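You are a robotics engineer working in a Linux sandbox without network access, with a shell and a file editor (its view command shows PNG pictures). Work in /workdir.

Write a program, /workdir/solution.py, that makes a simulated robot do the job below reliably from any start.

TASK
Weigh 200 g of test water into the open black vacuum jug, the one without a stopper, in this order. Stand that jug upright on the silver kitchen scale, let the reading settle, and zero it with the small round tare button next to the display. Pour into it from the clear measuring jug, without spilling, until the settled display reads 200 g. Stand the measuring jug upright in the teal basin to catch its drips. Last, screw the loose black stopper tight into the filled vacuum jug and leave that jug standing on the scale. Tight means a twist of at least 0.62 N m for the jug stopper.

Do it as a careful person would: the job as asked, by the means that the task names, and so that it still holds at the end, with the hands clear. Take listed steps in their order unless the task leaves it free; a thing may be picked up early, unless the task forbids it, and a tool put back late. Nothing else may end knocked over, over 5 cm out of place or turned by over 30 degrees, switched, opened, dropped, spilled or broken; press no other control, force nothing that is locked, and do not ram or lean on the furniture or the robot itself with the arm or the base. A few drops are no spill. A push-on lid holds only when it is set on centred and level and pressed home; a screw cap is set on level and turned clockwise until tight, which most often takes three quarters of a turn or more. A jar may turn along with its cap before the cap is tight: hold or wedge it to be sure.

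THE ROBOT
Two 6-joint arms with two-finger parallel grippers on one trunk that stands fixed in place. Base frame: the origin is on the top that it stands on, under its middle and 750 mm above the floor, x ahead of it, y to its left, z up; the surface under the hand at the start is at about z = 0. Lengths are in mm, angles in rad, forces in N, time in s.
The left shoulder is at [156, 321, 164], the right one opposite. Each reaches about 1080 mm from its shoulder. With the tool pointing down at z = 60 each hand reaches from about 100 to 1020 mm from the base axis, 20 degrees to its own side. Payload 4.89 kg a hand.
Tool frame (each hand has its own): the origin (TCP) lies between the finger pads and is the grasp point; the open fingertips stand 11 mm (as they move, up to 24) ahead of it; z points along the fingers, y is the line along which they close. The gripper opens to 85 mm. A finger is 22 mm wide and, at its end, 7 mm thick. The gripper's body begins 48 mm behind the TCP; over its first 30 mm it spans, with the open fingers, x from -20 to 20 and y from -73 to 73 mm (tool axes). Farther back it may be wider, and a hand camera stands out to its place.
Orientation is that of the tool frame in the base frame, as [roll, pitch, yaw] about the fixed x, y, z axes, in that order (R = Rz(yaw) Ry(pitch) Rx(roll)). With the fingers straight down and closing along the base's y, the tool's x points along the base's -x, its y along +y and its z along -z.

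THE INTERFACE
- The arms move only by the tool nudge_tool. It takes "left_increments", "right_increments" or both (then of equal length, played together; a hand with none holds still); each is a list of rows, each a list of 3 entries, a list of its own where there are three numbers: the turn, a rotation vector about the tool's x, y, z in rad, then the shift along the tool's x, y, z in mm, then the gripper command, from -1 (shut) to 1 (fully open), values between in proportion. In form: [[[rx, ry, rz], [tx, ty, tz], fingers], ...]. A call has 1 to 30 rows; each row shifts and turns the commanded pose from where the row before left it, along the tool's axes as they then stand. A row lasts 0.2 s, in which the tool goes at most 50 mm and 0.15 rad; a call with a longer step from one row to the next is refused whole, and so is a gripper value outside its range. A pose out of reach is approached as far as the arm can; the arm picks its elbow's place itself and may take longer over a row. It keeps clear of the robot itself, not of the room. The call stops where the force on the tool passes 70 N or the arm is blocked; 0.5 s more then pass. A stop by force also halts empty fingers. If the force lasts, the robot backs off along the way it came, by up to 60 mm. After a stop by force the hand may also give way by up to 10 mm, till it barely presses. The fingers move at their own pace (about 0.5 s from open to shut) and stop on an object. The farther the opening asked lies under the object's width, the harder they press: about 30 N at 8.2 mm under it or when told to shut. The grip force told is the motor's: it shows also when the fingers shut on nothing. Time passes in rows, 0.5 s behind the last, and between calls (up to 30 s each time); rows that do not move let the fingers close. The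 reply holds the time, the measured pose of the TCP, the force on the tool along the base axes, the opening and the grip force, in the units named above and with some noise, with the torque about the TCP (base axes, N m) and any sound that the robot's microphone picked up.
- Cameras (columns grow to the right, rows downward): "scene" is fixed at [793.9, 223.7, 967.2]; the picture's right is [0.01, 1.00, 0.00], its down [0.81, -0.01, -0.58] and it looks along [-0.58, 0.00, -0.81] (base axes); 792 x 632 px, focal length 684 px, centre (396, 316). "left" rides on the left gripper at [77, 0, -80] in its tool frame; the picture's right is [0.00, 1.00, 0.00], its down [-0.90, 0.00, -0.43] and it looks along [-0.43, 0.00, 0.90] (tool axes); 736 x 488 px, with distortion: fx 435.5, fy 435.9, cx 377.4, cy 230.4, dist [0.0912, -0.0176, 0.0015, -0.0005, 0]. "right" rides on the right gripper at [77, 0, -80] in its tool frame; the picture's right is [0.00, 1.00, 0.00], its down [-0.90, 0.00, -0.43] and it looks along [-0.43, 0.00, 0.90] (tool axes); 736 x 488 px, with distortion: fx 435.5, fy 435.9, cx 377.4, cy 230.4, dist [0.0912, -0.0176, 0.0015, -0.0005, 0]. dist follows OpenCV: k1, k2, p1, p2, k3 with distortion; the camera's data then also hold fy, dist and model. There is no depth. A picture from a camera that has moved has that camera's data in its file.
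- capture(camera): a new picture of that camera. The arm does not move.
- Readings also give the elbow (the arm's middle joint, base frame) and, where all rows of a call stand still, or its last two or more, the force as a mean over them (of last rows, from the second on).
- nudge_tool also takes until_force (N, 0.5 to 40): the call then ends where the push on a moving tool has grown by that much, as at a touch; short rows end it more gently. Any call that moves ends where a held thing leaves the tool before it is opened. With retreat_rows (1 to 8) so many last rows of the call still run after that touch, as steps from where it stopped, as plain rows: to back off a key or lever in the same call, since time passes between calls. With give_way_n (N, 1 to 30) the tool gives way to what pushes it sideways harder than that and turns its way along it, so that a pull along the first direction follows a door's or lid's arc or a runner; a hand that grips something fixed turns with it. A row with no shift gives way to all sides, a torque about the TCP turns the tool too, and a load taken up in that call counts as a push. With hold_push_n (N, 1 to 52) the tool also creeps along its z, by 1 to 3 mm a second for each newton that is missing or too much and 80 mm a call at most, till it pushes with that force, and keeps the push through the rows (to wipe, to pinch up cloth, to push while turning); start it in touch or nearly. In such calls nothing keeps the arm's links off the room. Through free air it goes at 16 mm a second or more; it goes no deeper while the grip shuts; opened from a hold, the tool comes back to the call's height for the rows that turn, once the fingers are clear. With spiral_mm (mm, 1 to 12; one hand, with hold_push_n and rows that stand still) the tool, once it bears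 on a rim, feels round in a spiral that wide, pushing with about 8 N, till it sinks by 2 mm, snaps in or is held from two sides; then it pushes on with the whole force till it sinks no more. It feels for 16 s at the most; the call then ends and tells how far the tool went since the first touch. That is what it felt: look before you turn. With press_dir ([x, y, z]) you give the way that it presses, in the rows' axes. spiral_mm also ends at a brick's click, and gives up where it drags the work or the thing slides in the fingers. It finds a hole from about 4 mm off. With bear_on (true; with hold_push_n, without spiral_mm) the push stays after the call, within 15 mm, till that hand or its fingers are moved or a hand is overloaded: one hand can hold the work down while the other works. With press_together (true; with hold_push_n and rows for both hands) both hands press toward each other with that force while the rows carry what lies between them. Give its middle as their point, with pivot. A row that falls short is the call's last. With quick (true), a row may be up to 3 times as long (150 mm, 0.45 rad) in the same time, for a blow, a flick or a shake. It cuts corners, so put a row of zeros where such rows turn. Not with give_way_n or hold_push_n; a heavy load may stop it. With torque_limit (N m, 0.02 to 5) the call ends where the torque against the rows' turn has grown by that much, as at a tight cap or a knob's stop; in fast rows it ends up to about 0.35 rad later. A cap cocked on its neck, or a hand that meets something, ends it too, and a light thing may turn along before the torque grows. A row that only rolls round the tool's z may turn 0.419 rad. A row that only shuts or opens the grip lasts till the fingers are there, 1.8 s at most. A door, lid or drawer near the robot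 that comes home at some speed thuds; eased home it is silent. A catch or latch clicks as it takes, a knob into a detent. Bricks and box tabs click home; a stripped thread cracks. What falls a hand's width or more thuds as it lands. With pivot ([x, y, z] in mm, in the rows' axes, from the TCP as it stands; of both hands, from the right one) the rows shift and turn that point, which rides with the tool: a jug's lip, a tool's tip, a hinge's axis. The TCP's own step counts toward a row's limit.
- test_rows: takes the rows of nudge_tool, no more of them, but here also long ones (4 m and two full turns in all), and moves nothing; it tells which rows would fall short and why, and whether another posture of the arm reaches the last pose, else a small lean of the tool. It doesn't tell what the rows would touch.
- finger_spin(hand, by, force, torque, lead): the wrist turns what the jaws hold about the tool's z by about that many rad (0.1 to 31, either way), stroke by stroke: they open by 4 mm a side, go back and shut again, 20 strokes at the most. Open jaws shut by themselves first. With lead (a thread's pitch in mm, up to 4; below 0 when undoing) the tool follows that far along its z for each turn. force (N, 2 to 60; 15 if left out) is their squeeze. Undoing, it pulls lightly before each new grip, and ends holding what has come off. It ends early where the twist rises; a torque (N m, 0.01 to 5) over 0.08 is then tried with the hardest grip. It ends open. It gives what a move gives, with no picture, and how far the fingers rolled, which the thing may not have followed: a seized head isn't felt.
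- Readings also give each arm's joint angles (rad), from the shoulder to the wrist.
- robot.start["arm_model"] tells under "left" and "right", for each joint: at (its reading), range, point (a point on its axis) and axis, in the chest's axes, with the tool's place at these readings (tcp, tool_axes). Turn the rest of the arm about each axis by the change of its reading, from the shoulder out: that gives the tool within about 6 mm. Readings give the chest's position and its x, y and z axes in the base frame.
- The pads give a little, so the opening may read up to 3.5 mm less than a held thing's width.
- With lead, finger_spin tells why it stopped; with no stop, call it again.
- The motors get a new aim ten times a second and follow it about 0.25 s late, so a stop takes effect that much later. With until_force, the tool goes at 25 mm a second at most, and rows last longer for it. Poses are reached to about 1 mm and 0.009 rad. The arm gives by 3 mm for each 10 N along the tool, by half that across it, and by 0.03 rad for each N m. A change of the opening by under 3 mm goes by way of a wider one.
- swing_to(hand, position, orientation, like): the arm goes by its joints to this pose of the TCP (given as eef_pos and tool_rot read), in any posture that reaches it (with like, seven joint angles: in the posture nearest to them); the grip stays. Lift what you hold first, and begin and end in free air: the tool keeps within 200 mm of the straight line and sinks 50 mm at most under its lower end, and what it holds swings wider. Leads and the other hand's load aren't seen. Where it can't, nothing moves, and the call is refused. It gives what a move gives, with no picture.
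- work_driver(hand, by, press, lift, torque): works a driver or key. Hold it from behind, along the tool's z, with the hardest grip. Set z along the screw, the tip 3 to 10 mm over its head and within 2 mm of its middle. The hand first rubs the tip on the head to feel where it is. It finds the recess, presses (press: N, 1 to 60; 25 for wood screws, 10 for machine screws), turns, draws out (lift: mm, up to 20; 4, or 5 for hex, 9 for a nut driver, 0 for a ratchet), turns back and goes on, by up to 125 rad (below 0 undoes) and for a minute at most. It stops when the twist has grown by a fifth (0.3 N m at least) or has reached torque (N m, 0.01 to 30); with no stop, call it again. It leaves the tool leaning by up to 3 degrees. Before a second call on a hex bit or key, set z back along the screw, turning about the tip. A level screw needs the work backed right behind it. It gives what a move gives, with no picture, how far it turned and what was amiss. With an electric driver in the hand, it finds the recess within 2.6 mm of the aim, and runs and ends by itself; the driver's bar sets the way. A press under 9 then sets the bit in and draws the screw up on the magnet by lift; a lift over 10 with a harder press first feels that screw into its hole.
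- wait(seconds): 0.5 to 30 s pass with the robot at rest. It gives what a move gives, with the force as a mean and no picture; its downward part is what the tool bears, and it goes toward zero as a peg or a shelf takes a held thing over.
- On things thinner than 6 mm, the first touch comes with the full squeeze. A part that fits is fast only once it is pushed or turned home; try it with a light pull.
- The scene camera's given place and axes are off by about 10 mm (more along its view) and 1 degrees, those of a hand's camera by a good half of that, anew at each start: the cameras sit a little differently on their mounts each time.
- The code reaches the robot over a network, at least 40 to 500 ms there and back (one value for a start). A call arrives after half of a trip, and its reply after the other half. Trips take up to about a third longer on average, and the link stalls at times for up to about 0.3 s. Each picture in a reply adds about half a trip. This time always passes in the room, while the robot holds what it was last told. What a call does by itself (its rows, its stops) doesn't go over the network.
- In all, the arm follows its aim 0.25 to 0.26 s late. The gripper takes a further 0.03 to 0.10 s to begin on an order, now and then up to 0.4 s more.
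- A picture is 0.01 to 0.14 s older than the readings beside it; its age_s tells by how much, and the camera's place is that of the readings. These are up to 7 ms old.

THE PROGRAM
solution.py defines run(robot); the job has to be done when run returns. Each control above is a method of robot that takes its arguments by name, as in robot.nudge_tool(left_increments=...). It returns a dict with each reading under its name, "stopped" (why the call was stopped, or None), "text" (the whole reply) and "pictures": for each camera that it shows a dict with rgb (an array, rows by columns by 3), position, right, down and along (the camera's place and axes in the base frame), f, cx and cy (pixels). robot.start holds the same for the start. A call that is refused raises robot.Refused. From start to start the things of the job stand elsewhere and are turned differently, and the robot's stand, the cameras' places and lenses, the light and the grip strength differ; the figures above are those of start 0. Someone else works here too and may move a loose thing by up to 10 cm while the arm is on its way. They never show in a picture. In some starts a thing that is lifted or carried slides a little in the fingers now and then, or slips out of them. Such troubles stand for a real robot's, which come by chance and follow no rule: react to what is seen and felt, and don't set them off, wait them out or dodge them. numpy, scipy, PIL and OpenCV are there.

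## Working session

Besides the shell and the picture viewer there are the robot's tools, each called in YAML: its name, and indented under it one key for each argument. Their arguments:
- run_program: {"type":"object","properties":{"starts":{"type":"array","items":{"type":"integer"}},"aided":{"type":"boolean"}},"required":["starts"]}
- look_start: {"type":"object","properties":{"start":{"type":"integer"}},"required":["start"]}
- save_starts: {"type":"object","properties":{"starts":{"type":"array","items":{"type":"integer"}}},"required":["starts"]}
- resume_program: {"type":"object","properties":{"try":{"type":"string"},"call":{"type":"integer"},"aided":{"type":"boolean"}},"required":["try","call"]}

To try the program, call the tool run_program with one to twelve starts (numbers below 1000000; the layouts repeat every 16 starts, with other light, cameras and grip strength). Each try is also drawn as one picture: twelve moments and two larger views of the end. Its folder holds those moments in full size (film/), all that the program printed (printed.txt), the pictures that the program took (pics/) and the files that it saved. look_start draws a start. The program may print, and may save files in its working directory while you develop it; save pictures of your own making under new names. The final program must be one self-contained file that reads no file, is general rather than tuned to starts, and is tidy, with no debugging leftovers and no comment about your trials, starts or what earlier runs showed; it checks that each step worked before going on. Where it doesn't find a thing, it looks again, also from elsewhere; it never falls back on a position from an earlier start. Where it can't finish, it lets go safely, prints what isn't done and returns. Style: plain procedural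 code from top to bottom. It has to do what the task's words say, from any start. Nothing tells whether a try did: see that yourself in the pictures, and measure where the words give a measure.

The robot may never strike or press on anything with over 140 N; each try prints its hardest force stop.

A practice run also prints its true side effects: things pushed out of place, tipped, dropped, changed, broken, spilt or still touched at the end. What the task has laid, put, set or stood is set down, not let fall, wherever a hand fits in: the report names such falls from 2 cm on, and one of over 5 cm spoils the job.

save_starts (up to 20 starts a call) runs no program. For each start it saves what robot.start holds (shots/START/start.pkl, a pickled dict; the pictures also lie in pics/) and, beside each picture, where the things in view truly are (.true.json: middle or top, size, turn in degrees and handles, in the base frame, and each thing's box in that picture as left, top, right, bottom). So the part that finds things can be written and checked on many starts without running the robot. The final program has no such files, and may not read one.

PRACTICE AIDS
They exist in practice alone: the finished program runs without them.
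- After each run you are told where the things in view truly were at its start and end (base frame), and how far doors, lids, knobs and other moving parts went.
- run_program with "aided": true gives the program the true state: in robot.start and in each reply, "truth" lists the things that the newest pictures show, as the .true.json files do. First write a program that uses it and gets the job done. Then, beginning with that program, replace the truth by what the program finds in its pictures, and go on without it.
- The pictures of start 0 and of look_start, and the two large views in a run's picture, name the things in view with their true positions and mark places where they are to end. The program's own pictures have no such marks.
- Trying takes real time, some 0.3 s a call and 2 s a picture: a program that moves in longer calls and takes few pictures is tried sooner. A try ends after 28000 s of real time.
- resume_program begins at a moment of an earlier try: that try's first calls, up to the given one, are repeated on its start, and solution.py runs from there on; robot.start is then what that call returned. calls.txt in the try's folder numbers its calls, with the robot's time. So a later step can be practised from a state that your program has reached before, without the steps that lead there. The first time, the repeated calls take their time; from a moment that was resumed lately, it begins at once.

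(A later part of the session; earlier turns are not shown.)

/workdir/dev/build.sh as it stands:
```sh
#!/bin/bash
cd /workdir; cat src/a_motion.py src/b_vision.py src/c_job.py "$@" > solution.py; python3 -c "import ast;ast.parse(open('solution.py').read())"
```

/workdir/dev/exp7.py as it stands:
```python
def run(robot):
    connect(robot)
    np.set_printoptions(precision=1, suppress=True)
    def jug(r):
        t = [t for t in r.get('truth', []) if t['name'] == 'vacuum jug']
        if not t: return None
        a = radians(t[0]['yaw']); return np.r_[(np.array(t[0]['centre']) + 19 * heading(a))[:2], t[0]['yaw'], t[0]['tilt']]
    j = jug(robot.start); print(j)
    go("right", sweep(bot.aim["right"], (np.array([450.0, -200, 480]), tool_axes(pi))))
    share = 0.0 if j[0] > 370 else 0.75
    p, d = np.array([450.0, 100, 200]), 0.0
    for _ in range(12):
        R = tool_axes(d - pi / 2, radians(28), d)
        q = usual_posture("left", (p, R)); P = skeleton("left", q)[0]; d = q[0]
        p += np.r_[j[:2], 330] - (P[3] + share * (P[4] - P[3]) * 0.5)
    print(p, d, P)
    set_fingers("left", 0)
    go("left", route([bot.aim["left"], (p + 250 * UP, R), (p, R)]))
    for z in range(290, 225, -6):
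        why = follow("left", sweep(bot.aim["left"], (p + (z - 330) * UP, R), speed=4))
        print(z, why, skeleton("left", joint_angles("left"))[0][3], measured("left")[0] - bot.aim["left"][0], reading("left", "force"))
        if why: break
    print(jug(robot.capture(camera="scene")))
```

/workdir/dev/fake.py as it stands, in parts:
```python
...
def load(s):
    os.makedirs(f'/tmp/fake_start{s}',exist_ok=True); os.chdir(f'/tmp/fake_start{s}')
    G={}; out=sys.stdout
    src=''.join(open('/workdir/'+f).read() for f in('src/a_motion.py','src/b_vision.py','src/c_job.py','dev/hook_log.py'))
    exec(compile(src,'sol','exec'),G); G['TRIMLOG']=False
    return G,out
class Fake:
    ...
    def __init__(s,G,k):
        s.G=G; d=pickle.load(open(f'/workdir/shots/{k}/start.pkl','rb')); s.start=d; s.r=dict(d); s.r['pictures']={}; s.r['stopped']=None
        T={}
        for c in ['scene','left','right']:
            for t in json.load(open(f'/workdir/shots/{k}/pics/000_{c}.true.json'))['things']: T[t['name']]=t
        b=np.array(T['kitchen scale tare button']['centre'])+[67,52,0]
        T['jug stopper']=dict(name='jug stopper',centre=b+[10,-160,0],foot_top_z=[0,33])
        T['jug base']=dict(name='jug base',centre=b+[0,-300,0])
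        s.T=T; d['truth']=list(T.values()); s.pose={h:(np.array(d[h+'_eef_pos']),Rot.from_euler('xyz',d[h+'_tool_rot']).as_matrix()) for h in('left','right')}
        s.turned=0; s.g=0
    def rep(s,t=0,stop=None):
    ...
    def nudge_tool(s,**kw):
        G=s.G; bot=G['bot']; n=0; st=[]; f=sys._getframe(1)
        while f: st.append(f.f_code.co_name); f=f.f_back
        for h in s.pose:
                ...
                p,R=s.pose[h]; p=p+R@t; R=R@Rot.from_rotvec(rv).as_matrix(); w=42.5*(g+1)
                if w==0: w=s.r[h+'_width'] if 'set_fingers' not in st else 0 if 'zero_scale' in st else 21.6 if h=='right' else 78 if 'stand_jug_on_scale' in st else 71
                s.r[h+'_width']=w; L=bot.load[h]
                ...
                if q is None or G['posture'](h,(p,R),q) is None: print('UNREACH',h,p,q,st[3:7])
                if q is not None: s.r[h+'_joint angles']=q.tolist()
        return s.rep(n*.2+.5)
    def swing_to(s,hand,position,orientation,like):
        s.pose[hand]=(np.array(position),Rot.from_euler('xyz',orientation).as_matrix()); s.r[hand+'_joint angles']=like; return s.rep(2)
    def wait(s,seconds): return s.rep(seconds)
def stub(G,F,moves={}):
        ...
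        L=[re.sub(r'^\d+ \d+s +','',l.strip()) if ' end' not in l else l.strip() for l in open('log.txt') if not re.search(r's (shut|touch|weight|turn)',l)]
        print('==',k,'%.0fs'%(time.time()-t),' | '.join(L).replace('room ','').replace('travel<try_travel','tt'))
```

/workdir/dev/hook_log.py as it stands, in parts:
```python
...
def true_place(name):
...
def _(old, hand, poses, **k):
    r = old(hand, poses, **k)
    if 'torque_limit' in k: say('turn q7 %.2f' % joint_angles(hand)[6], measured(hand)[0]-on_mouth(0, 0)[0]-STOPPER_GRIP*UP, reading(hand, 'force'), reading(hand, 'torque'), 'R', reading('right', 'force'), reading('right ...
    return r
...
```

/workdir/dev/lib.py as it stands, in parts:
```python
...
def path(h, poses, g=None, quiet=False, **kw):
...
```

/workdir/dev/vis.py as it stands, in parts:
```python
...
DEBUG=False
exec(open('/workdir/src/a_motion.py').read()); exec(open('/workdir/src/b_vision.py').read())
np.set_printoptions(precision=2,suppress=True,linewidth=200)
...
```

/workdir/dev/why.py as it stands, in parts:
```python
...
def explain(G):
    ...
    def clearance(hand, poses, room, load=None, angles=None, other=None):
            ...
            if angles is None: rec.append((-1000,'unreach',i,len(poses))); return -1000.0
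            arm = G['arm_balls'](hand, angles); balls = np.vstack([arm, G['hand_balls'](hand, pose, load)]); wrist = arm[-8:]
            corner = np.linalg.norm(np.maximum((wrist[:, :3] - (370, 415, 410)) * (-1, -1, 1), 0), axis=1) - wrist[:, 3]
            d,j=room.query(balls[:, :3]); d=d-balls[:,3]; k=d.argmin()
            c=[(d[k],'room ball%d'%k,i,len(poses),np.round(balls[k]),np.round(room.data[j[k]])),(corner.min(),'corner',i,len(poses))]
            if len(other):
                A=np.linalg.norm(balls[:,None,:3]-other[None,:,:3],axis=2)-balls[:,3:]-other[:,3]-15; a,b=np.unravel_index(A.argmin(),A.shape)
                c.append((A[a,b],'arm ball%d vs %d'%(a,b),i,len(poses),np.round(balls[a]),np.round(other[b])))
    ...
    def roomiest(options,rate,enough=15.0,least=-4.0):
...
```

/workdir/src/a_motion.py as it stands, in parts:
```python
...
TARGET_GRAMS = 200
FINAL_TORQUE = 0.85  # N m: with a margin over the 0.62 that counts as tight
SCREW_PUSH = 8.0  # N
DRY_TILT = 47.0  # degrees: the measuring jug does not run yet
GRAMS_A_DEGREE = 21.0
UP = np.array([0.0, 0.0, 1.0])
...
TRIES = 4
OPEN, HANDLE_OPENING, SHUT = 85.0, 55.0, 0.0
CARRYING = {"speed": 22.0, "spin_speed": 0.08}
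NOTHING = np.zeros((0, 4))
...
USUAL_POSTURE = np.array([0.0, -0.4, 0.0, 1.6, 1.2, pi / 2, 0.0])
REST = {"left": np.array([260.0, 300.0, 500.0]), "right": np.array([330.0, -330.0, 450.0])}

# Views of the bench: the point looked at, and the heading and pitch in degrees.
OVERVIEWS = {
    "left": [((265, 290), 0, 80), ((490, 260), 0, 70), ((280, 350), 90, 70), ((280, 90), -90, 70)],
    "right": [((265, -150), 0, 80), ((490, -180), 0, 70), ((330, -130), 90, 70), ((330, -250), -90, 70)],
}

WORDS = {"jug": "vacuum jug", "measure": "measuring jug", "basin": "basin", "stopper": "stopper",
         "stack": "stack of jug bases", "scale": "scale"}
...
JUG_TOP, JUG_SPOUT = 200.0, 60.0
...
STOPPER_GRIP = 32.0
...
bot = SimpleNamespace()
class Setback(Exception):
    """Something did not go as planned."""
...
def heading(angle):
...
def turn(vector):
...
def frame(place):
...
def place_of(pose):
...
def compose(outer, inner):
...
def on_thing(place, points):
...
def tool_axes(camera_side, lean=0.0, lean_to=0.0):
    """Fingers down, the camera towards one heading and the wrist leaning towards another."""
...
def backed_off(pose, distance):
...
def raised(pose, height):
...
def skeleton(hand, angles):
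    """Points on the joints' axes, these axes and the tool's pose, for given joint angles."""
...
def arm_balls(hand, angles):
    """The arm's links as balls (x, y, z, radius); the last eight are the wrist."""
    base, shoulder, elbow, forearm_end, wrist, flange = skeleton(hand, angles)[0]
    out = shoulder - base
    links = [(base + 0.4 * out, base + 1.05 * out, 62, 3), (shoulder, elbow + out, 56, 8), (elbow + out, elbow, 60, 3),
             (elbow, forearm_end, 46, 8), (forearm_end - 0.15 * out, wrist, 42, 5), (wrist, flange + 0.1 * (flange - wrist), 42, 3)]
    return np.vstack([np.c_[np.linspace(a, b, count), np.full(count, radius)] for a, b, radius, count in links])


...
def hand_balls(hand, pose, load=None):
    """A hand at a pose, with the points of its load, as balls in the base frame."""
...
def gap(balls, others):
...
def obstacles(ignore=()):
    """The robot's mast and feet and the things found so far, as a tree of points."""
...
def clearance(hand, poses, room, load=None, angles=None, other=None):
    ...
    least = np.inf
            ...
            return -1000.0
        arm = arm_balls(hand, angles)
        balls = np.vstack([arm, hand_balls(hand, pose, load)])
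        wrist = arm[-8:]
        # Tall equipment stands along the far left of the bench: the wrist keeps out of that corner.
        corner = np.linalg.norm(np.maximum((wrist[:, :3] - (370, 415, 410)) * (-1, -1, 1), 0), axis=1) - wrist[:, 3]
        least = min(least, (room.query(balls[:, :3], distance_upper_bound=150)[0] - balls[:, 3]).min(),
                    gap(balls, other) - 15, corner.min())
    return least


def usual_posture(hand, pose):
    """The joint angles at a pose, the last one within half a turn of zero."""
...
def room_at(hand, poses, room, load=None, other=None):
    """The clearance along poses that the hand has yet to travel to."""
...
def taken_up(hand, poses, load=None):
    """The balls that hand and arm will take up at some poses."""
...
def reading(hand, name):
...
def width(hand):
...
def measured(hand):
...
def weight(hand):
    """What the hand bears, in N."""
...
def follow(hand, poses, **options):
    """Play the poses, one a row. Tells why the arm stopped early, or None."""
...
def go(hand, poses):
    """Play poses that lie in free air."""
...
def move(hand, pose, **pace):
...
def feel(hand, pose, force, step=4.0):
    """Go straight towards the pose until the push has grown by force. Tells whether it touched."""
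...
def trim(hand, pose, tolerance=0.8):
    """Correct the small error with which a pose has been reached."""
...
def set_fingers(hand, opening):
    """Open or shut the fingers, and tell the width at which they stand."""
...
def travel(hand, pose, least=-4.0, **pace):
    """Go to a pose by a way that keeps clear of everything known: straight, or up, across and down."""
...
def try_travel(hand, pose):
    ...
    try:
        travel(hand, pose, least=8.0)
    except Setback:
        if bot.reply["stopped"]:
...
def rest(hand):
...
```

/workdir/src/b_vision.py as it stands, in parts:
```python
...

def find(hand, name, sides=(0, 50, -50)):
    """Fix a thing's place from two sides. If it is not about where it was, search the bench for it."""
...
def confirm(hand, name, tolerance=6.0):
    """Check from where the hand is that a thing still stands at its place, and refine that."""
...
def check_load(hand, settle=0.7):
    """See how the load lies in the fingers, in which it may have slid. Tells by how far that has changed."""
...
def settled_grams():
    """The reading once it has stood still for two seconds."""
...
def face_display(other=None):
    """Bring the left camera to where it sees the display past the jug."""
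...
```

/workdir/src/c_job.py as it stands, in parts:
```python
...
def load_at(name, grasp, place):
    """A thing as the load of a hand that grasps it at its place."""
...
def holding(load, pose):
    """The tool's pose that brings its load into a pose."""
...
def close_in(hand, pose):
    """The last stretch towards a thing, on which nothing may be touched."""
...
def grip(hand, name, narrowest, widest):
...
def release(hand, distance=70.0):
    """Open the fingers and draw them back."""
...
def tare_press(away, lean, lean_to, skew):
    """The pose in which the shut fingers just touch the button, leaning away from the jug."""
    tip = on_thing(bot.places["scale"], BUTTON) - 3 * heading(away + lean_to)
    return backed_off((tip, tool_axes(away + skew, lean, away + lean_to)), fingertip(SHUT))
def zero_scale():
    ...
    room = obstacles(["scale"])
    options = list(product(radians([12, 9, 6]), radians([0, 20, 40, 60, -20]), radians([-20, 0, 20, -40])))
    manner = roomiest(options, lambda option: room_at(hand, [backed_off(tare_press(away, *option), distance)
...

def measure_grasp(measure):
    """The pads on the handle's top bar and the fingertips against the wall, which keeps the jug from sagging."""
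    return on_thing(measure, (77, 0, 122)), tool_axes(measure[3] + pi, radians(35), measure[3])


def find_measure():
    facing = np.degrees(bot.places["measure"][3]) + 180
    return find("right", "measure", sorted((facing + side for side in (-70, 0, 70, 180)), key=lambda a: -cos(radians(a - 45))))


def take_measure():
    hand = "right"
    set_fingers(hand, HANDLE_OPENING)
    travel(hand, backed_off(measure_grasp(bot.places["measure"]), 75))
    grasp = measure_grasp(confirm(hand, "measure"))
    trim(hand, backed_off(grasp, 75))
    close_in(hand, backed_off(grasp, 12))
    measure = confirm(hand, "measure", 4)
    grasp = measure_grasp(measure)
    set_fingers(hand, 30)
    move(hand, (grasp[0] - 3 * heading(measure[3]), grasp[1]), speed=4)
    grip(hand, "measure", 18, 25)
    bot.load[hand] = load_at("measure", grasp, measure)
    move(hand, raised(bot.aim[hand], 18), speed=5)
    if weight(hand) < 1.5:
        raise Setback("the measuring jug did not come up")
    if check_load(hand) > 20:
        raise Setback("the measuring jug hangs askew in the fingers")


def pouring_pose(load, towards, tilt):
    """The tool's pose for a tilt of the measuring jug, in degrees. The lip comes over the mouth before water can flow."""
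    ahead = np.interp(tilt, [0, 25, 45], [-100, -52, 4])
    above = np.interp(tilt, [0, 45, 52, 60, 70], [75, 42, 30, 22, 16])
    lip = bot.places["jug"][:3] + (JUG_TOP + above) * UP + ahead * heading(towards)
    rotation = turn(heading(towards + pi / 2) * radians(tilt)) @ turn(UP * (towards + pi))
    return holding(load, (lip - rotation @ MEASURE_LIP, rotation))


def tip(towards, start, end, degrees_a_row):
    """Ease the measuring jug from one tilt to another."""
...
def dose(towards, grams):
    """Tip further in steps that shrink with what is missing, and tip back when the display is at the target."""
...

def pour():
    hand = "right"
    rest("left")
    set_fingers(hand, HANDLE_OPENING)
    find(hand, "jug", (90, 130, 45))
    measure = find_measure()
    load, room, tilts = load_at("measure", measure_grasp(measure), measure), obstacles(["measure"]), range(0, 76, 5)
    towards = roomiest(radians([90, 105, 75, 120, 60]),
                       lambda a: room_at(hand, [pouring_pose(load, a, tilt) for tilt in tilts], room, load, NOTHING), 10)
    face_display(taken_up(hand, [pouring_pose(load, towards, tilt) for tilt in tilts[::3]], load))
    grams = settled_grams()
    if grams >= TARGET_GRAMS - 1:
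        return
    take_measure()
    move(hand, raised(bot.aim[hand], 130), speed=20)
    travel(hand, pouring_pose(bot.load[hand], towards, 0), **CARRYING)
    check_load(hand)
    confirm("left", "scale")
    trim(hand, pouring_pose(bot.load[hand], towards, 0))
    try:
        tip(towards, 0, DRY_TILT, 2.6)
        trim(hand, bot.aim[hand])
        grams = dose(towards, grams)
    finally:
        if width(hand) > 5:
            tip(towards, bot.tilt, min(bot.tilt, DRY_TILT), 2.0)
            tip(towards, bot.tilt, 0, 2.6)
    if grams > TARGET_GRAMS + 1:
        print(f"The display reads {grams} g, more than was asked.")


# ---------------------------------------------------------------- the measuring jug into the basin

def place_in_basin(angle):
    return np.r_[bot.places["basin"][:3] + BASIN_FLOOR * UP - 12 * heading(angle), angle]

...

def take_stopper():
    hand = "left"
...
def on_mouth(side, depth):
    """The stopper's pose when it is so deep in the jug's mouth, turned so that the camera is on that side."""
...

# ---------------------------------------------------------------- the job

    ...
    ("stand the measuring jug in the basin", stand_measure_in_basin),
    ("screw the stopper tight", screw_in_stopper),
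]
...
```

```bash
cd /workdir && sed -i 's/radians(28)/radians(52)/; s/share = 0.0 if j\[0\] > 370 else 0.75/share = 0.0/; s/p + 250 \* UP/p + 200 * UP/' dev/exp7.py && cat src/a_motion.py dev/exp7.py > solution.py
python3 - <<'E'
import sys; sys.path.insert(0,'/workdir/dev')
import fake
from fake import Fake
for k in (6,7):
    G,out=fake.load(k); F=Fake(G,k); sys.stdout=out; G['Spy'](F); G['connect'](F); globals().update(G); j=true_place('jug')
    bot.places={n:true_place(n) for n in WORDS}
    p,d=np.array([450.,100,200]),0
    for _ in range(12):
        R = tool_axes(d - pi / 2, radians(52), d)
        q = usual_posture("left", (p, R)); P = skeleton("left", q)[0]; d = q[0]
        p += np.r_[j[:2], 330] - P[3]
    T=obstacles(); bot.reply['left_width']=0
    print(j,p,d,q,[round((T.query((b:=hand_balls('left',(p+z*UP,R)))[:,:3])[0]-b[:,3]).min()) for z in(100,0,-50,-100)])
E
```

```text
[389.11 324.07   0.    -2.58] [237.42 132.91 105.85] 0.2567268069036517 [0.26 0.1  0.   2.18 1.45 1.16 1.91] [100, 56, 17, -13]
[462.1  288.01   0.     0.1 ] [308.19  89.68 108.45] 0.2998304033717685 [0.3  0.27 0.   1.97 1.43 1.11 1.97] [128, 42, 3, -6]
```

```bash
cd /workdir && sed -i 's/radians(52), d)/radians(45), d + pi)/' dev/exp7.py && cat src/a_motion.py dev/exp7.py > solution.py
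python3 - <<'E'
import sys; sys.path.insert(0,'/workdir/dev')
import fake
from fake import Fake
for k in (6,):
    G,out=fake.load(k); F=Fake(G,k); sys.stdout=out; G['Spy'](F); G['connect'](F); globals().update(G); j=true_place('jug')
    bot.places={n:true_place(n) for n in WORDS}
    p,d=np.array([450.,100,200]),0
    for _ in range(12):
        R = tool_axes(d - pi / 2, radians(45), d+pi)
        q = usual_posture("left", (p, R)); P = skeleton("left", q)[0]; d = q[0]
        p += np.r_[j[:2], 330] - P[3]
    T=obstacles(); bot.reply['left_width']=0
    print(j,p,d,q,[round((T.query((b:=hand_balls('left',(p+z*UP,R)))[:,:3])[0]-b[:,3]).min()) for z in(100,0,-50,-100)])
E
```

```text
[389.11 324.07   0.    -2.58] [594.32 226.13 224.31] 0.263767334980512 [0.26 0.11 0.   2.17 3.   1.93 1.96] [181, 126, 104, 72]
```

run_program:
  starts: [6]
  aided: true

```text
start 6: the program ran to its end; ended at 24 s after 12 calls; force stops 0; side effects: none; picture: runs/013_start6/film.png
truly, at the start (base frame, mm): vacuum jug middle [373.0, 314.0, 100.0], turned 32.0 degrees; kitchen scale pan top [258.0, 93.0, 18.0], turned -90.0 degrees; kitchen scale tare button middle [173.0, 41.0, 19.0], slid to -0.0 (shut 0.0, open 2.0); measuring jug middle [412.0, -194.0, 73.0], turned -97.0 degrees; basin top [460.0, 73.0, 4.0], turned -90.0 degrees; tester head middle [537.0, 580.0, 394.0], slid to 0.0 (shut 0.0, open 107.0); red main switch middle [579.0, -402.0, 81.0], turned to 90.0 degrees (shut 0.0, open 90.0); green start button middle [579.0, -458.0, 75.0], slid to -0.0 (shut 0.0, open 4.0); rubber stamp middle [600.0, -247.0, 39.0], turned -90.0 degrees; red stop button middle [579.0, -502.0, 75.0], slid to -0.0 (shut 0.0, open 4.0); jug base middle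 [240.0, -207.0, 90.0], turned 78.0 degrees
truly, at the end (base frame, mm): vacuum jug middle [373.0, 314.0, 100.0], turned 32.0 degrees; kitchen scale pan top [258.0, 93.0, 18.0], turned -90.0 degrees; kitchen scale tare button middle [173.0, 41.0, 19.0], slid to -0.0 (shut 0.0, open 2.0); measuring jug middle [412.0, -194.0, 73.0], turned -97.0 degrees; basin top [460.0, 73.0, 4.0], turned -90.0 degrees; sticker middle [625.0, 223.0, 4.0], turned -90.0 degrees; label board middle [625.0, 223.0, 2.0], turned -90.0 degrees; sticker middle [625.0, 271.0, 4.0], turned -90.0 degrees; sticker middle [625.0, 175.0, 4.0], turned -90.0 degrees; plastic basin middle [460.0, 73.0, 28.0], turned -90.0 degrees; batch card middle [600.0, 23.0, 0.0], turned -87.0 degrees; ink pad middle [600.0, -137.0, 8.0], turned -90.0 degrees; kitchen scale middle [240.0, 93.0, 9.0], turned -90.0 degrees; tester head middle [537.0, 580.0, 394.0], slid to 0.0 (shut 0.0, open 107.0); jug base middle [240.0, -207.0, 90.0], turned 78.0 degrees
truly, parts that move: kitchen scale tare button slides from 0 (shut) to 2 (open) mm: -0 at the start, -0 to -0 on the way, -0 at the end; tester head slides from 0 (shut) to 107 (open) mm: 0 at the start, 0 to 0 on the way, 0 at the end; red main switch turns from 0 (shut) to 90 (open) degrees: 90 at the start, 90 to 90 on the way, 90 at the end; green start button slides from 0 (shut) to 4 (open) mm: -0 at the start, -0 to -0 on the way, -0 at the end; red stop button slides from 0 (shut) to 4 (open) mm: -0 at the start, -0 to -0 on the way, -0 at the end
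[389.1 324.1  32.    0. ]
[594.3 226.1 224.3] 0.263767334980512 [[ 60.1 420.  163.8]
 [ 24.1 286.8 163.8]
 [102.9 401.2 586.3]
 [389.4 323.8 330.1]
 [356.3 201.2 330.1]
 [497.5 199.8 324.8]]
290 None [388.7 324.6 289.4] [-0.1 -0.2 -0.6] [ 0.1 -0.2 -0.4]
284 None [388.7 324.6 284. ] [-0.1 -0.5 -0.3] [1.3 0.3 0.4]
278 None [388.6 324.6 277.7] [ 0.1 -0.6 -0.2] [-0.2  0.1  0.1]
272 None [388.6 324.6 271.7] [ 0.1 -0.4  0.1] [ 0.9 -0.6  0.5]
266 None [388.6 325.3 266. ] [0.1 0.1 0.1] [-0.4  0.   0.3]
260 None [388.9 325.3 261.2] [0.8 0.1 2.9] [-0.3  0.5  0.5]
254 stopped in row 3 (left hand): the arm was blocked (forearm on something outside); the commanded pose is now the measured one [384.6 325.  271.9] [0. 0. 0.] [ 0.2 -0.1 -0.5]
[389.1 324.1  32.    0. ]
```

```bash
cd /workdir && cp -r src dev/src_old_2
python3 - <<'E'
import re
def sub(path, old, new):
    s=open(path).read(); assert s.count(old)==1,(s.count(old),old); open(path,'w').write(s.replace(old,new))
A,B,C='src/a_motion.py','src/b_vision.py','src/c_job.py'
sub(A,'''REST = {"left": np.array([260.0, 300.0, 500.0]), "right": np.array([330.0, -330.0, 450.0])}

# Views of the bench: the point looked at, and the heading and pitch in degrees.
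OVERVIEWS = {
    "left": [((265, 290), 0, 80), ((490, 260), 0, 70), ((280, 350), 90, 70), ((280, 90), -90, 70)],
    "right": [((265, -150), 0, 80), ((490, -180), 0, 70), ((330, -130), 90, 70), ((330, -250), -90, 70)],
}''','''REST = {"left": np.array([540.0, 200.0, 520.0]), "right": np.array([540.0, -215.0, 470.0])}

# Views of the bench that keep the shoulders from swinging over it: the point looked at, heading and pitch in degrees.
OVERVIEWS = {
    "left": [((490, 260), 0, 70), ((265, 270), 0, 80), ((280, 350), 90, 70), ((300, 70), -90, 70)],
    "right": [((490, -180), 0, 70), ((265, -150), 0, 80), ((330, -20), 90, 72), ((330, -280), -90, 70)],
}''')
sub(A,'''    """The arm's links as balls (x, y, z, radius); the last eight are the wrist."""
    base, shoulder, elbow, forearm_end, wrist, flange = skeleton(hand, angles)[0]
    out = shoulder - base
    links = [(base + 0.4 * out, base + 1.05 * out, 62, 3), (shoulder, elbow + out, 56, 8), (elbow + out, elbow, 60, 3),
             (elbow, forearm_end, 46, 8), (forearm_end - 0.15 * out, wrist, 42, 5), (wrist, flange + 0.1 * (flange - wrist), 42, 3)]
''','''    """The arm's links as balls (x, y, z, radius), from the shoulder to the flange."""
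    base, shoulder, elbow, forearm_end, wrist, flange = skeleton(hand, angles)[0]
    links = [(shoulder, elbow, 85, 9), (elbow + shoulder - base, elbow, 60, 2), (elbow, forearm_end, 70, 9),
             (forearm_end, wrist, 52, 4), (wrist, flange, 50, 3)]
''')
sub(A,'''        arm = arm_balls(hand, angles)
        balls = np.vstack([arm, hand_balls(hand, pose, load)])
        wrist = arm[-8:]
        # Tall equipment stands along the far left of the bench: the wrist keeps out of that corner.
        corner = np.linalg.norm(np.maximum((wrist[:, :3] - (370, 415, 410)) * (-1, -1, 1), 0), axis=1) - wrist[:, 3]
        least = min(least, (room.query(balls[:, :3], distance_upper_bound=150)[0] - balls[:, 3]).min(),
                    gap(balls, other) - 15, corner.min())
''','''        arm = arm_balls(hand, angles)
        balls = np.vstack([arm, hand_balls(hand, pose, load)])
        gaps = room.query(balls[:, :3], distance_upper_bound=150)[0] - balls[:, 3]
        # The shoulder follows its path closely, so a small gap is ample there.
        gaps[0] *= 3
        # Tall equipment stands along the far left of the bench: the arm keeps out of that corner.
        corner = np.linalg.norm(np.maximum((arm[:, :3] - (370, 415, 410)) * (-1, -1, 1), 0), axis=1) - arm[:, 3]
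        least = min(least, gaps.min(), gap(balls, other) - 10, corner.min())
''')
sub(A,'''        travel(hand, pose, least=8.0)
''','''        travel(hand, pose, least=min(8.0, clearance(hand, [bot.aim[hand]], obstacles()) - 3))
''')
# ---- job
s=open(C).read()
a=s.index('def measure_grasp'); b=s.index('def pouring_pose')
s=s[:a]+'''def measure_grasp(measure):
    """The pads on the handle's top bar and the fingertips against the wall, which keeps the jug from sagging."""
    return on_thing(measure, (77, 0, 122)), tool_axes(measure[3] + pi, radians(35), measure[3])


def measure_pinch(measure):
    """The pads on the handle's top bar and the wrist over the jug, so that the arm hardly moves as the jug turns."""
    return on_thing(measure, (86, 0, 133)), tool_axes(measure[3] + pi, radians(20), measure[3] + pi)


def find_measure():
    facing = np.degrees(bot.places["measure"][3]) + 180
    sides = (facing + side for side in (-110, -60, 0, 60, 110, 180))
    return find("right", "measure", sorted(sides, key=lambda side: -cos(radians(side))))


def turn_measure():
    """If the arm has no room behind the handle, slide the measuring jug round where it stands."""
    hand = "right"
    measure, room = bot.places["measure"], obstacles(["measure"])

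    def arc(start, angle):
        shares = (1 - cos(np.linspace(0, pi, int(abs(angle) / 0.035) + 2))) / 2
        return [raised(measure_pinch(start + (0, 0, 0, share * angle)), 1) for share in shares]

    def rate(angle):
        grasp = measure_grasp(measure + (0, 0, 0, angle))
        return min(room_at(hand, [backed_off(grasp, 75), grasp, raised(grasp, 130)], room),
                   room_at(hand, arc(measure, angle)[::4], room, load_at("measure", measure_pinch(measure), measure))
                   if angle else np.inf)

    angle = roomiest(radians([0, 30, -30, 50, -50, 70, -70, 90, -90, 110, -110]), rate, 12)
    if angle:
        travel(hand, raised(measure_pinch(measure), 90))
        measure = confirm(hand, "measure")
        trim(hand, raised(measure_pinch(measure), 40))
        close_in(hand, measure_pinch(measure))
        grip(hand, "measure", 18, 25)
        go(hand, arc(measure, angle))
        bot.places["measure"] = measure + (0, 0, 0, angle)
        release(hand)


def take_measure():
    hand = "right"
    travel(hand, backed_off(measure_grasp(bot.places["measure"]), 75))
    grasp = measure_grasp(confirm(hand, "measure"))
    trim(hand, backed_off(grasp, 75))
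    close_in(hand, backed_off(grasp, 12))
    measure = confirm(hand, "measure", 4)
    grasp = measure_grasp(measure)
    set_fingers(hand, 30)
    move(hand, (grasp[0] - 3 * heading(measure[3]), grasp[1]), speed=4)
    grip(hand, "measure", 18, 25)
    bot.load[hand] = load_at("measure", grasp, measure)
    move(hand, raised(bot.aim[hand], 18), speed=5)
    if weight(hand) < 1.5:
        raise Setback("the measuring jug did not come up")
    if check_load(hand) > 20:
        raise Setback("the measuring jug hangs askew in the fingers")


'''+s[b:]
a=s.index('def pour():'); b=s.index('# ---------------------------------------------------------------- the measuring jug into')
s=s[:a]+'''def pour():
    hand = "right"
    rest("left")
    set_fingers(hand, HANDLE_OPENING)
    find_measure()
    turn_measure()
    measure, tilts = bot.places["measure"], np.arange(READY_TILT, 76, 5)
    load, room = load_at("measure", measure_grasp(measure), measure), obstacles(["measure"])
    towards = roomiest(radians([90, 105, 75, 120, 60]),
                       lambda a: room_at(hand, [pouring_pose(load, a, tilt) for tilt in tilts], room, load, NOTHING), 10)
    face_display(np.vstack([taken_up(hand, [pouring_pose(load, towards, tilt) for tilt in tilts[::3]], load),
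                            taken_up(hand, [raised(measure_grasp(measure), height) for height in (0, 130)])]))
    grams = settled_grams()
    if grams >= TARGET_GRAMS - 1:
        return
    take_measure()
    move(hand, raised(bot.aim[hand], 130), speed=20)
    travel(hand, pouring_pose(bot.load[hand], towards, READY_TILT), **CARRYING)
    check_load(hand)
    confirm("left", "scale")
    confirm("left", "jug")
    trim(hand, pouring_pose(bot.load[hand], towards, READY_TILT))
    try:
        tip(towards, READY_TILT, DRY_TILT, 2.6)
        trim(hand, bot.aim[hand])
        grams = dose(towards, grams)
    finally:
        if width(hand) > 5:
            tip(towards, bot.tilt, min(bot.tilt, DRY_TILT), 2.0)
            tip(towards, bot.tilt, READY_TILT, 2.6)
    if grams > TARGET_GRAMS + 1:
        print(f"The display reads {grams} g, more than was asked.")


'''+s[b:]
s=s.replace('''            return
        take_measure()
        move(hand, raised(bot.aim[hand], 80), speed=20)''','''            return
        set_fingers(hand, HANDLE_OPENING)
        turn_measure()
        take_measure()
        move(hand, raised(bot.aim[hand], 80), speed=20)''')
a=s.index('def take_stopper'); b=s.index('# ---------------------------------------------------------------- the job')
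s=s[:a]+'''def stopper_grasp(place):
    """The grasp on the stopper's rim, with the camera on the side to which the place is headed."""
    return place[:3] + STOPPER_GRIP * UP, tool_axes(place[3])


def in_mouth(side, depth):
    """The stopper's place when it is so deep in the jug's mouth."""
    return np.r_[bot.places["jug"][:3] + (JUG_TOP - depth) * UP, side]


def stopper_depth(hand):
    return bot.places["jug"][2] + JUG_TOP - compose(measured(hand), bot.load[hand].pose)[0][2]


def take_stopper():
    hand = "right"
    stopper = find(hand, "stopper", (0, 50, -50, 90, -90))
    room = obstacles(["stopper"])
    side = roomiest(radians([180, 210, 150, 240, 120, 270, 90, 60, 300]), lambda a: room_at(
        hand, [raised(stopper_grasp(np.r_[stopper[:3], a]), height) for height in (240, 180, 120, 60, 30, 0)], room))
    travel(hand, raised(stopper_grasp(np.r_[stopper[:3], side]), 240))
    move(hand, raised(bot.aim[hand], -190))
    stopper = np.r_[confirm(hand, "stopper")[:3], side]
    grasp = stopper_grasp(stopper)
    trim(hand, raised(grasp, 50))
    close_in(hand, grasp)
    grip(hand, "stopper", 67, 74)
    bot.places["stopper"], bot.load[hand] = stopper, load_at("stopper", grasp, stopper)
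    move(hand, raised(grasp, 15), speed=8)
    if check_load(hand) > 6:
        raise Setback("the stopper lies askew in the fingers")
    move(hand, raised(grasp, 240), speed=30)


def insert_stopper():
    """Set the stopper level into the mouth, down onto the thread."""
    hand = "right"
    rest("left")
    set_fingers(hand, OPEN)
    find(hand, "jug", (90, 130, 45, 0, 180))
    take_stopper()
    load, room = bot.load[hand], obstacles(["jug"])

    def at_depth(side, depth):
        return holding(load, frame(in_mouth(side, depth)))

    side = roomiest(radians([270, 240, 300, 210, 180]), lambda a: room_at(hand, [at_depth(a, -50), at_depth(a, 12)], room))
    travel(hand, at_depth(side, -50))
    for _ in range(TRIES):
        confirm(hand, "jug")
        if check_load(hand, 0) > 6:
            raise Setback("the stopper has slid in the fingers")
        move(hand, at_depth(side, -6), speed=15)
        trim(hand, at_depth(side, -6), 0.5)
        if feel(hand, at_depth(side, 20), 6, 1.5) and stopper_depth(hand) > 7:
            bot.places["stopper"] = in_mouth(side, stopper_depth(hand))
            release(hand, 50)
            return
        move(hand, at_depth(side, -50), speed=15)
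    raise Setback("the stopper does not go into the mouth")


def hold_handle(other):
    """The right hand keeps the vacuum jug from turning."""
    hand = "right"
    jug, room = bot.places["jug"], obstacles(["jug"])
    options = [(on_thing(jug, (95, 0, 152)), tool_axes(jug[3], radians(lean), jug[3])) for lean in (40, 46, 34, 52)]
    grasp = roomiest(options, lambda pose: room_at(hand, [backed_off(pose, d) for d in (70, 35, 0)], room, other=other))
    travel(hand, backed_off(grasp, 70))
    set_fingers(hand, HANDLE_OPENING)
    trim(hand, backed_off(grasp, 70))
    close_in(hand, grasp)
    grip(hand, "jug", 12, 30)


def twist():
    """The torque with which the stopper resists being turned clockwise."""
    return float(reading("left", "torque")[2])


def screw_stroke(angle):
    """Turn the stopper clockwise under a light push. Tells whether it has come tight."""
    hand, tight = "left", False
    for _ in range(int(angle / 0.64)):
        position, rotation = bot.aim[hand]
        axis = compose(bot.aim[hand], bot.load[hand].pose)[0]
        poses = [(axis + spin @ (position - axis), spin @ rotation) for spin in (turn(-0.064 * k * UP) for k in range(1, 11))]
        why = follow(hand, poses, hold_push_n=SCREW_PUSH, torque_limit=max(0.1, FINAL_TORQUE - max(twist(), 0)))
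        if why and "torque" not in why:
            raise Setback(f"the stopper could not be turned ({why})")
        tight = bool(why) or twist() > FINAL_TORQUE - 0.1
        if tight:
            break
    return tight


def screw_stopper_tight():
    hand = "left"
    set_fingers(hand, OPEN)
    room, last = obstacles(["jug", "stopper"]), bot.places["jug"][3] + radians(60)
    depth = in_mouth(0, 0)[2] - bot.places["stopper"][2]

    def stroke(first):
        return [stopper_grasp(in_mouth(side, depth)) for side in np.linspace(first, last, 12)]

    first = roomiest(last + radians([230, 195, 160, 120]), lambda a: room_at(hand, stroke(a), room, other=NOTHING), 10)
    hold_handle(taken_up(hand, stroke(first)))
    travel(hand, raised(stopper_grasp(in_mouth(first, depth)), 50))
    confirm(hand, "jug")
    for _ in range(5):
        close_in(hand, stopper_grasp(in_mouth(first, depth)))
        grip(hand, "stopper", 67, 74)
        bot.load[hand] = load_at("stopper", bot.aim[hand], in_mouth(first, depth))
        try:
            tight = screw_stroke(first - last)
            depth = stopper_depth(hand)
        finally:
            bot.places["stopper"] = in_mouth(first, depth)
            move(hand, raised(bot.aim[hand], 0.3 * SCREW_PUSH))
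            release(hand, 20)
        if tight:
            break
        side = place_of(bot.aim[hand])[3]
        go(hand, [(bot.aim[hand][0], tool_axes(a)) for a in np.linspace(first - (first - side) % (2 * pi), first, 30)])
    else:
        raise Setback("the stopper does not come tight")
    if depth < 13:
        raise Setback("the stopper is stuck before it is home")
    release("right")
    move(hand, raised(bot.aim[hand], 60))
    rest("right")
    confirm(hand, "jug", 10)
    move(hand, raised(bot.aim[hand], 120))


'''+s[b:]
s=s.replace('''    ("screw the stopper tight", screw_in_stopper),''','''    ("set the stopper into the vacuum jug", insert_stopper),
    ("screw the stopper tight", screw_stopper_tight),''')
open(C,'w').write(s)
sub(A,'''DRY_TILT = 47.0  # degrees: the measuring jug does not run yet''','''READY_TILT, DRY_TILT = 20.0, 47.0  # degrees: the measuring jug does not run yet''')
sub('dev/hook_log.py',"measured(hand)[0]-on_mouth(0, 0)[0]-STOPPER_GRIP*UP","measured(hand)[0]-in_mouth(0, 0)[:3]-STOPPER_GRIP*UP")
# fake: also check the true clearance of the arm links on every row
sub('dev/fake.py',"""                if q is not None: s.r[h+'_joint angles']=q.tolist()
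""","""                if q is not None: s.r[h+'_joint angles']=q.tolist(); s.audit(h,q,st)
""")
sub('dev/fake.py',"""    def wait(s,seconds)""","""    def audit(s,h,q,st):
        G=s.G; bot=G['bot']; B=G['arm_balls'](h,q); L=[l.name for l in bot.load.values() if l]
        step=[x for x in st if x in [f.__name__ for _,f in G['STEPS']]+['clear_hands']][0]
        for n in ('jug','stack','measure'):
            if n in L: continue
            P=G['on_thing'](bot.places.get(n,G['true_place'](n)),G['surface'](n,20))
            d=(np.linalg.norm(B[:,None,:3]-P[None],axis=2).min(1)-B[:,3]); k=(step,h[0],n)
            if d.min()<12 and d.min()<s.tight.get(k,(99,))[0]: s.tight[k]=(round(d.min()),int(d.argmin()))
        d=np.hypot(B[:,0],B[:,1])-B[:,3]-14; k=(step,h[0],'mast')
        if d.min()<12 and d.min()<s.tight.get(k,(99,))[0]: s.tight[k]=(round(d.min()),int(d.argmin()))
    def wait(s,seconds)""")
sub('dev/fake.py',"s.turned=0; s.g=0","s.turned=0; s.g=0; s.tight={}")
sub('dev/fake.py',"s.r[hand+'_joint angles']=like; return","s.r[hand+'_joint angles']=like; s.audit(hand,np.array(like),['survey']); print('SWING',np.round(position)); return")
sub('dev/fake.py',"21.6 if h=='right' else 78 if 'stand_jug_on_scale' in st else 71","78 if 'stand_jug_on_scale' in st else 71 if 'take_stopper' in st or h=='left' else 21.6")
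sub('dev/fake.py',".replace('travel<try_travel','tt'))",".replace('travel<try_travel','tt'),'TIGHT',F.tight,flush=True)")
s=open('dev/why.py').read()
s=s.replace("wrist = arm[-8:]","wrist = arm").replace("d=d-balls[:,3]; k","d=d-balls[:,3]; d[0]*=3; k").replace("other[:,3]-15","other[:,3]-10")
open('dev/why.py','w').write(s)
E
(python3 dev/fake.py 0 1 2 3 4 5 6 7 > /tmp/f1.txt 2>&1 &) ; python3 dev/fake.py 8 9 10 11 12 13 14 15 > /tmp/f2.txt 2>&1; sleep 15; cat /tmp/f1.txt /tmp/f2.txt | cut -c1-900
```

```text
== 0 5s travel<hold_handle<screw_stopper_tight 14 4 | The job is done. | 205 408s end TIGHT {}
== 1 5s tt<find 12 -59 | tt<find 12 -92 | ONE VIEW jug | The job is done. | 203 409s end TIGHT {('stand_jug_on_scale', 'l', 'jug'): (9, 0)}
== 2 5s zero_scale 60 12 | travel<zero_scale 14 12 | The job is done. | 215 429s end TIGHT {('zero_scale', 'l', 'jug'): (6, 19), ('pour', 'r', 'stack'): (10, 0)}
== 3 8s zero_scale 60 7 | travel<zero_scale 14 10 | travel<face_display<zero_scale 14 12 | The job is done. | 217 445s end TIGHT {('survey', 'l', 'jug'): (12, 0), ('zero_scale', 'l', 'mast'): (8, 23), ('zero_scale', 'l', 'jug'): (5, 19), ('pour', 'r', 'stack'): (9, 0)}
== 4 6s The job is done. | 207 420s end TIGHT {('survey', 'l', 'jug'): (6, 0)}
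== 5 9s tt<find 12 -38 | tt<find 12 -76 | ONE VIEW jug | zero_scale 19 16 | The job is done. | 208 429s end TIGHT {('stand_jug_on_scale', 'l', 'jug'): (7, 0)}
== 6 6s plan_jug_move<stand_jug_on_scale 25 13 | zero_scale 60 15 | The job is done. | 209 424s end TIGHT {}
== 7 7s plan_jug_move<stand_jug_on_scale 61 22 | zero_scale 60 11 | The job is done. | 215 425s end TIGHT {('zero_scale', 'l', 'jug'): (4, 19)}
== 8 6s SWING [ 63. 796. 569.] | SWING [-83. 545. 662.] | SWING [ -9. 270. 683.] | SWING [243. 126. 633.] | SWING [540. 200. 520.] | zero_scale 60 8 | The job is done. | 221 445s end TIGHT {('zero_scale', 'l', 'jug'): (4, 19)}
== 9 5s travel<hold_handle<screw_stopper_tight 14 11 | The job is done. | 207 416s end TIGHT {}
== 10 5s The job is done. | 204 403s end TIGHT {}
== 11 7s tt<find 12 -13 | tt<find 12 -81 | ONE VIEW jug | travel<stand_jug_on_scale 14 10 | zero_scale 60 8 | travel<zero_scale 14 11 | travel<face_display<zero_scale 14 14 | travel<turn_measure<pour 14 12 | The job is done. | 214 438s end TIGHT {('stand_jug_on_scale', 'l', 'jug'): (5, 0), ('zero_scale', 'l', 'mast'): (10, 23), ('zero_scale', 'l', 'jug'): (5, 19), ('pour', 'r', 'stack'): (6, 0)}
== 12 5s tt<find 14 14 | The job is done. | 207 427s end TIGHT {('stand_jug_on_scale', 'l', 'mast'): (12, 9)}
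== 13 7s tt<find 12 13 | zero_scale 60 9 | travel<turn_measure<pour 14 6 | travel<pour 14 15 | The job is done. | 219 454s end TIGHT {('survey', 'r', 'stack'): (11, 0), ('zero_scale', 'l', 'jug'): (4, 19), ('pour', 'r', 'stack'): (5, 0)}
== 14 6s zero_scale 60 9 | The job is done. | 216 433s end TIGHT {('zero_scale', 'l', 'jug'): (1, 19), ('pour', 'r', 'stack'): (9, 0)}
== 15 14s plan_jug_move<stand_jug_on_scale 289 23 | zero_scale 19 16 | tt<find 14 9 | tt<find 10 14 | tt<find 14 5 | tt<find 14 12 | insert_stopper 5 14 | The job is done. | 208 439s end TIGHT {('stand_jug_on_scale', 'l', 'jug'): (6, 0), ('zero_scale', 'l', 'jug'): (7, 0)}
```

```bash
cd /workdir && cat > dev/sub.py <<'E'
def sub(path, old, new):
    s=open(path).read(); assert s.count(old)==1,(s.count(old),old); open(path,'w').write(s.replace(old,new))
A,B,C='/workdir/src/a_motion.py','/workdir/src/b_vision.py','/workdir/src/c_job.py'
E
python3 - <<'E'
import sys; sys.path.insert(0,'dev')
from sub import *
sub(B,"sides=(0, 50, -50)):","sides=(0, 50, -50, 90, 130)):")
sub(C,"BUTTON) - 3 * heading(away + lean_to)","BUTTON) - 5.5 * heading(away + lean_to)")
sub(C,"product(radians([12, 9, 6]), radians([0, 20, 40, 60, -20]), radians([-20, 0, 20, -40]))","product(radians([12, 9, 15]), radians([0, 25, 50, 75, -20]), radians([-20, 0, 20, -40]))")
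sub(C,"""    hold_handle(taken_up(hand, stroke(first)))
    travel(hand, raised(stopper_grasp(in_mouth(first, depth)), 50))
""","""    rest("right")
    travel(hand, raised(stopper_grasp(in_mouth(first, depth)), 50))
    hold_handle(taken_up(hand, stroke(first)))
""")
E
(python3 dev/fake.py 0 1 2 3 4 5 6 7 > /tmp/f1.txt 2>&1 &) ; python3 dev/fake.py 8 9 10 11 12 13 14 15 > /tmp/f2.txt 2>&1; sleep 10; cat /tmp/f1.txt /tmp/f2.txt | cut -c1-700
```

```text
== 0 5s zero_scale 41 21 | The job is done. | 206 414s end TIGHT {}
== 1 7s tt<find 12 -59 | tt<find 12 -92 | zero_scale 57 18 | The job is done. | 206 418s end TIGHT {('stand_jug_on_scale', 'l', 'jug'): (9, 0)}
== 2 7s zero_scale 60 12 | The job is done. | 217 437s end TIGHT {('zero_scale', 'l', 'jug'): (5, 19), ('pour', 'r', 'stack'): (10, 0)}
== 3 7s zero_scale 60 7 | The job is done. | 219 453s end TIGHT {('survey', 'l', 'jug'): (12, 0), ('zero_scale', 'l', 'jug'): (7, 19), ('pour', 'r', 'stack'): (9, 0)}
== 4 5s zero_scale 41 16 | The job is done. | 208 426s end TIGHT {('survey', 'l', 'jug'): (6, 0), ('zero_scale', 'l', 'jug'): (11, 19)}
== 5 7s tt<find 12 -38 | tt<find 12 -76 | zero_scale 60 14 | travel<zero_scale 14 14 | The job is done. | 211 440s end TIGHT {('stand_jug_on_scale', 'l', 'jug'): (9, 0)}
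== 6 7s plan_jug_move<stand_jug_on_scale 25 13 | zero_scale 60 14 | The job is done. | 210 430s end TIGHT {}
== 7 8s plan_jug_move<stand_jug_on_scale 61 22 | zero_scale 60 12 | The job is done. | 217 437s end TIGHT {('zero_scale', 'l', 'jug'): (6, 19)}
== 8 7s SWING [ 63. 796. 569.] | SWING [-83. 545. 662.] | SWING [ -9. 270. 683.] | SWING [243. 126. 633.] | SWING [540. 200. 520.] | zero_scale 60 10 | The job is done. | 224 456s end TIGHT {('zero_scale', 'l', 'jug'): (4, 19)}
== 9 7s zero_scale 41 20 | The job is done. | 208 422s end TIGHT {}
== 10 7s zero_scale 44 17 | The job is done. | 205 409s end TIGHT {}
== 11 9s tt<find 12 -13 | tt<find 12 -81 | travel<stand_jug_on_scale 14 10 | zero_scale 60 7 | travel<turn_measure<pour 14 12 | The job is done. | 219 452s end TIGHT {('stand_jug_on_scale', 'l', 'jug'): (5, 0), ('zero_scale', 'l', 'jug'): (7, 19), ('pour', 'r', 'stack'): (6, 0)}
== 12 7s zero_scale 57 18 | tt<find 14 14 | The job is done. | 208 434s end TIGHT {('stand_jug_on_scale', 'l', 'mast'): (12, 9)}
== 13 9s tt<find 12 13 | zero_scale 60 12 | travel<turn_measure<pour 14 6 | travel<pour 14 15 | The job is done. | 221 463s end TIGHT {('survey', 'r', 'stack'): (11, 0), ('zero_scale', 'l', 'jug'): (4, 19), ('pour', 'r', 'stack'): (5, 0)}
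== 14 8s zero_scale 60 12 | The job is done. | 218 442s end TIGHT {('zero_scale', 'l', 'jug'): (4, 19), ('pour', 'r', 'stack'): (9, 0)}
== 15 22s plan_jug_move<stand_jug_on_scale 289 23 | zero_scale 60 14 | tt<find 14 9 | tt<find 10 14 | tt<find 14 5 | tt<find 14 12 | insert_stopper 5 14 | The job is done. | 209 441s end TIGHT {('stand_jug_on_scale', 'l', 'jug'): (6, 0), ('zero_scale', 'l', 'jug'): (7, 0)}
```

```bash
cd /workdir && dev/build.sh dev/hook_log.py && (nohup bash -c 'for i in $(seq 1 200); do echo "$(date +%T) $(pgrep -fc robot_link) $(free -m | awk "/Mem/{print \$3}")"; sleep 30; done' > /tmp/mon.txt 2>&1 &) ; echo ok
```

```text
ok
```

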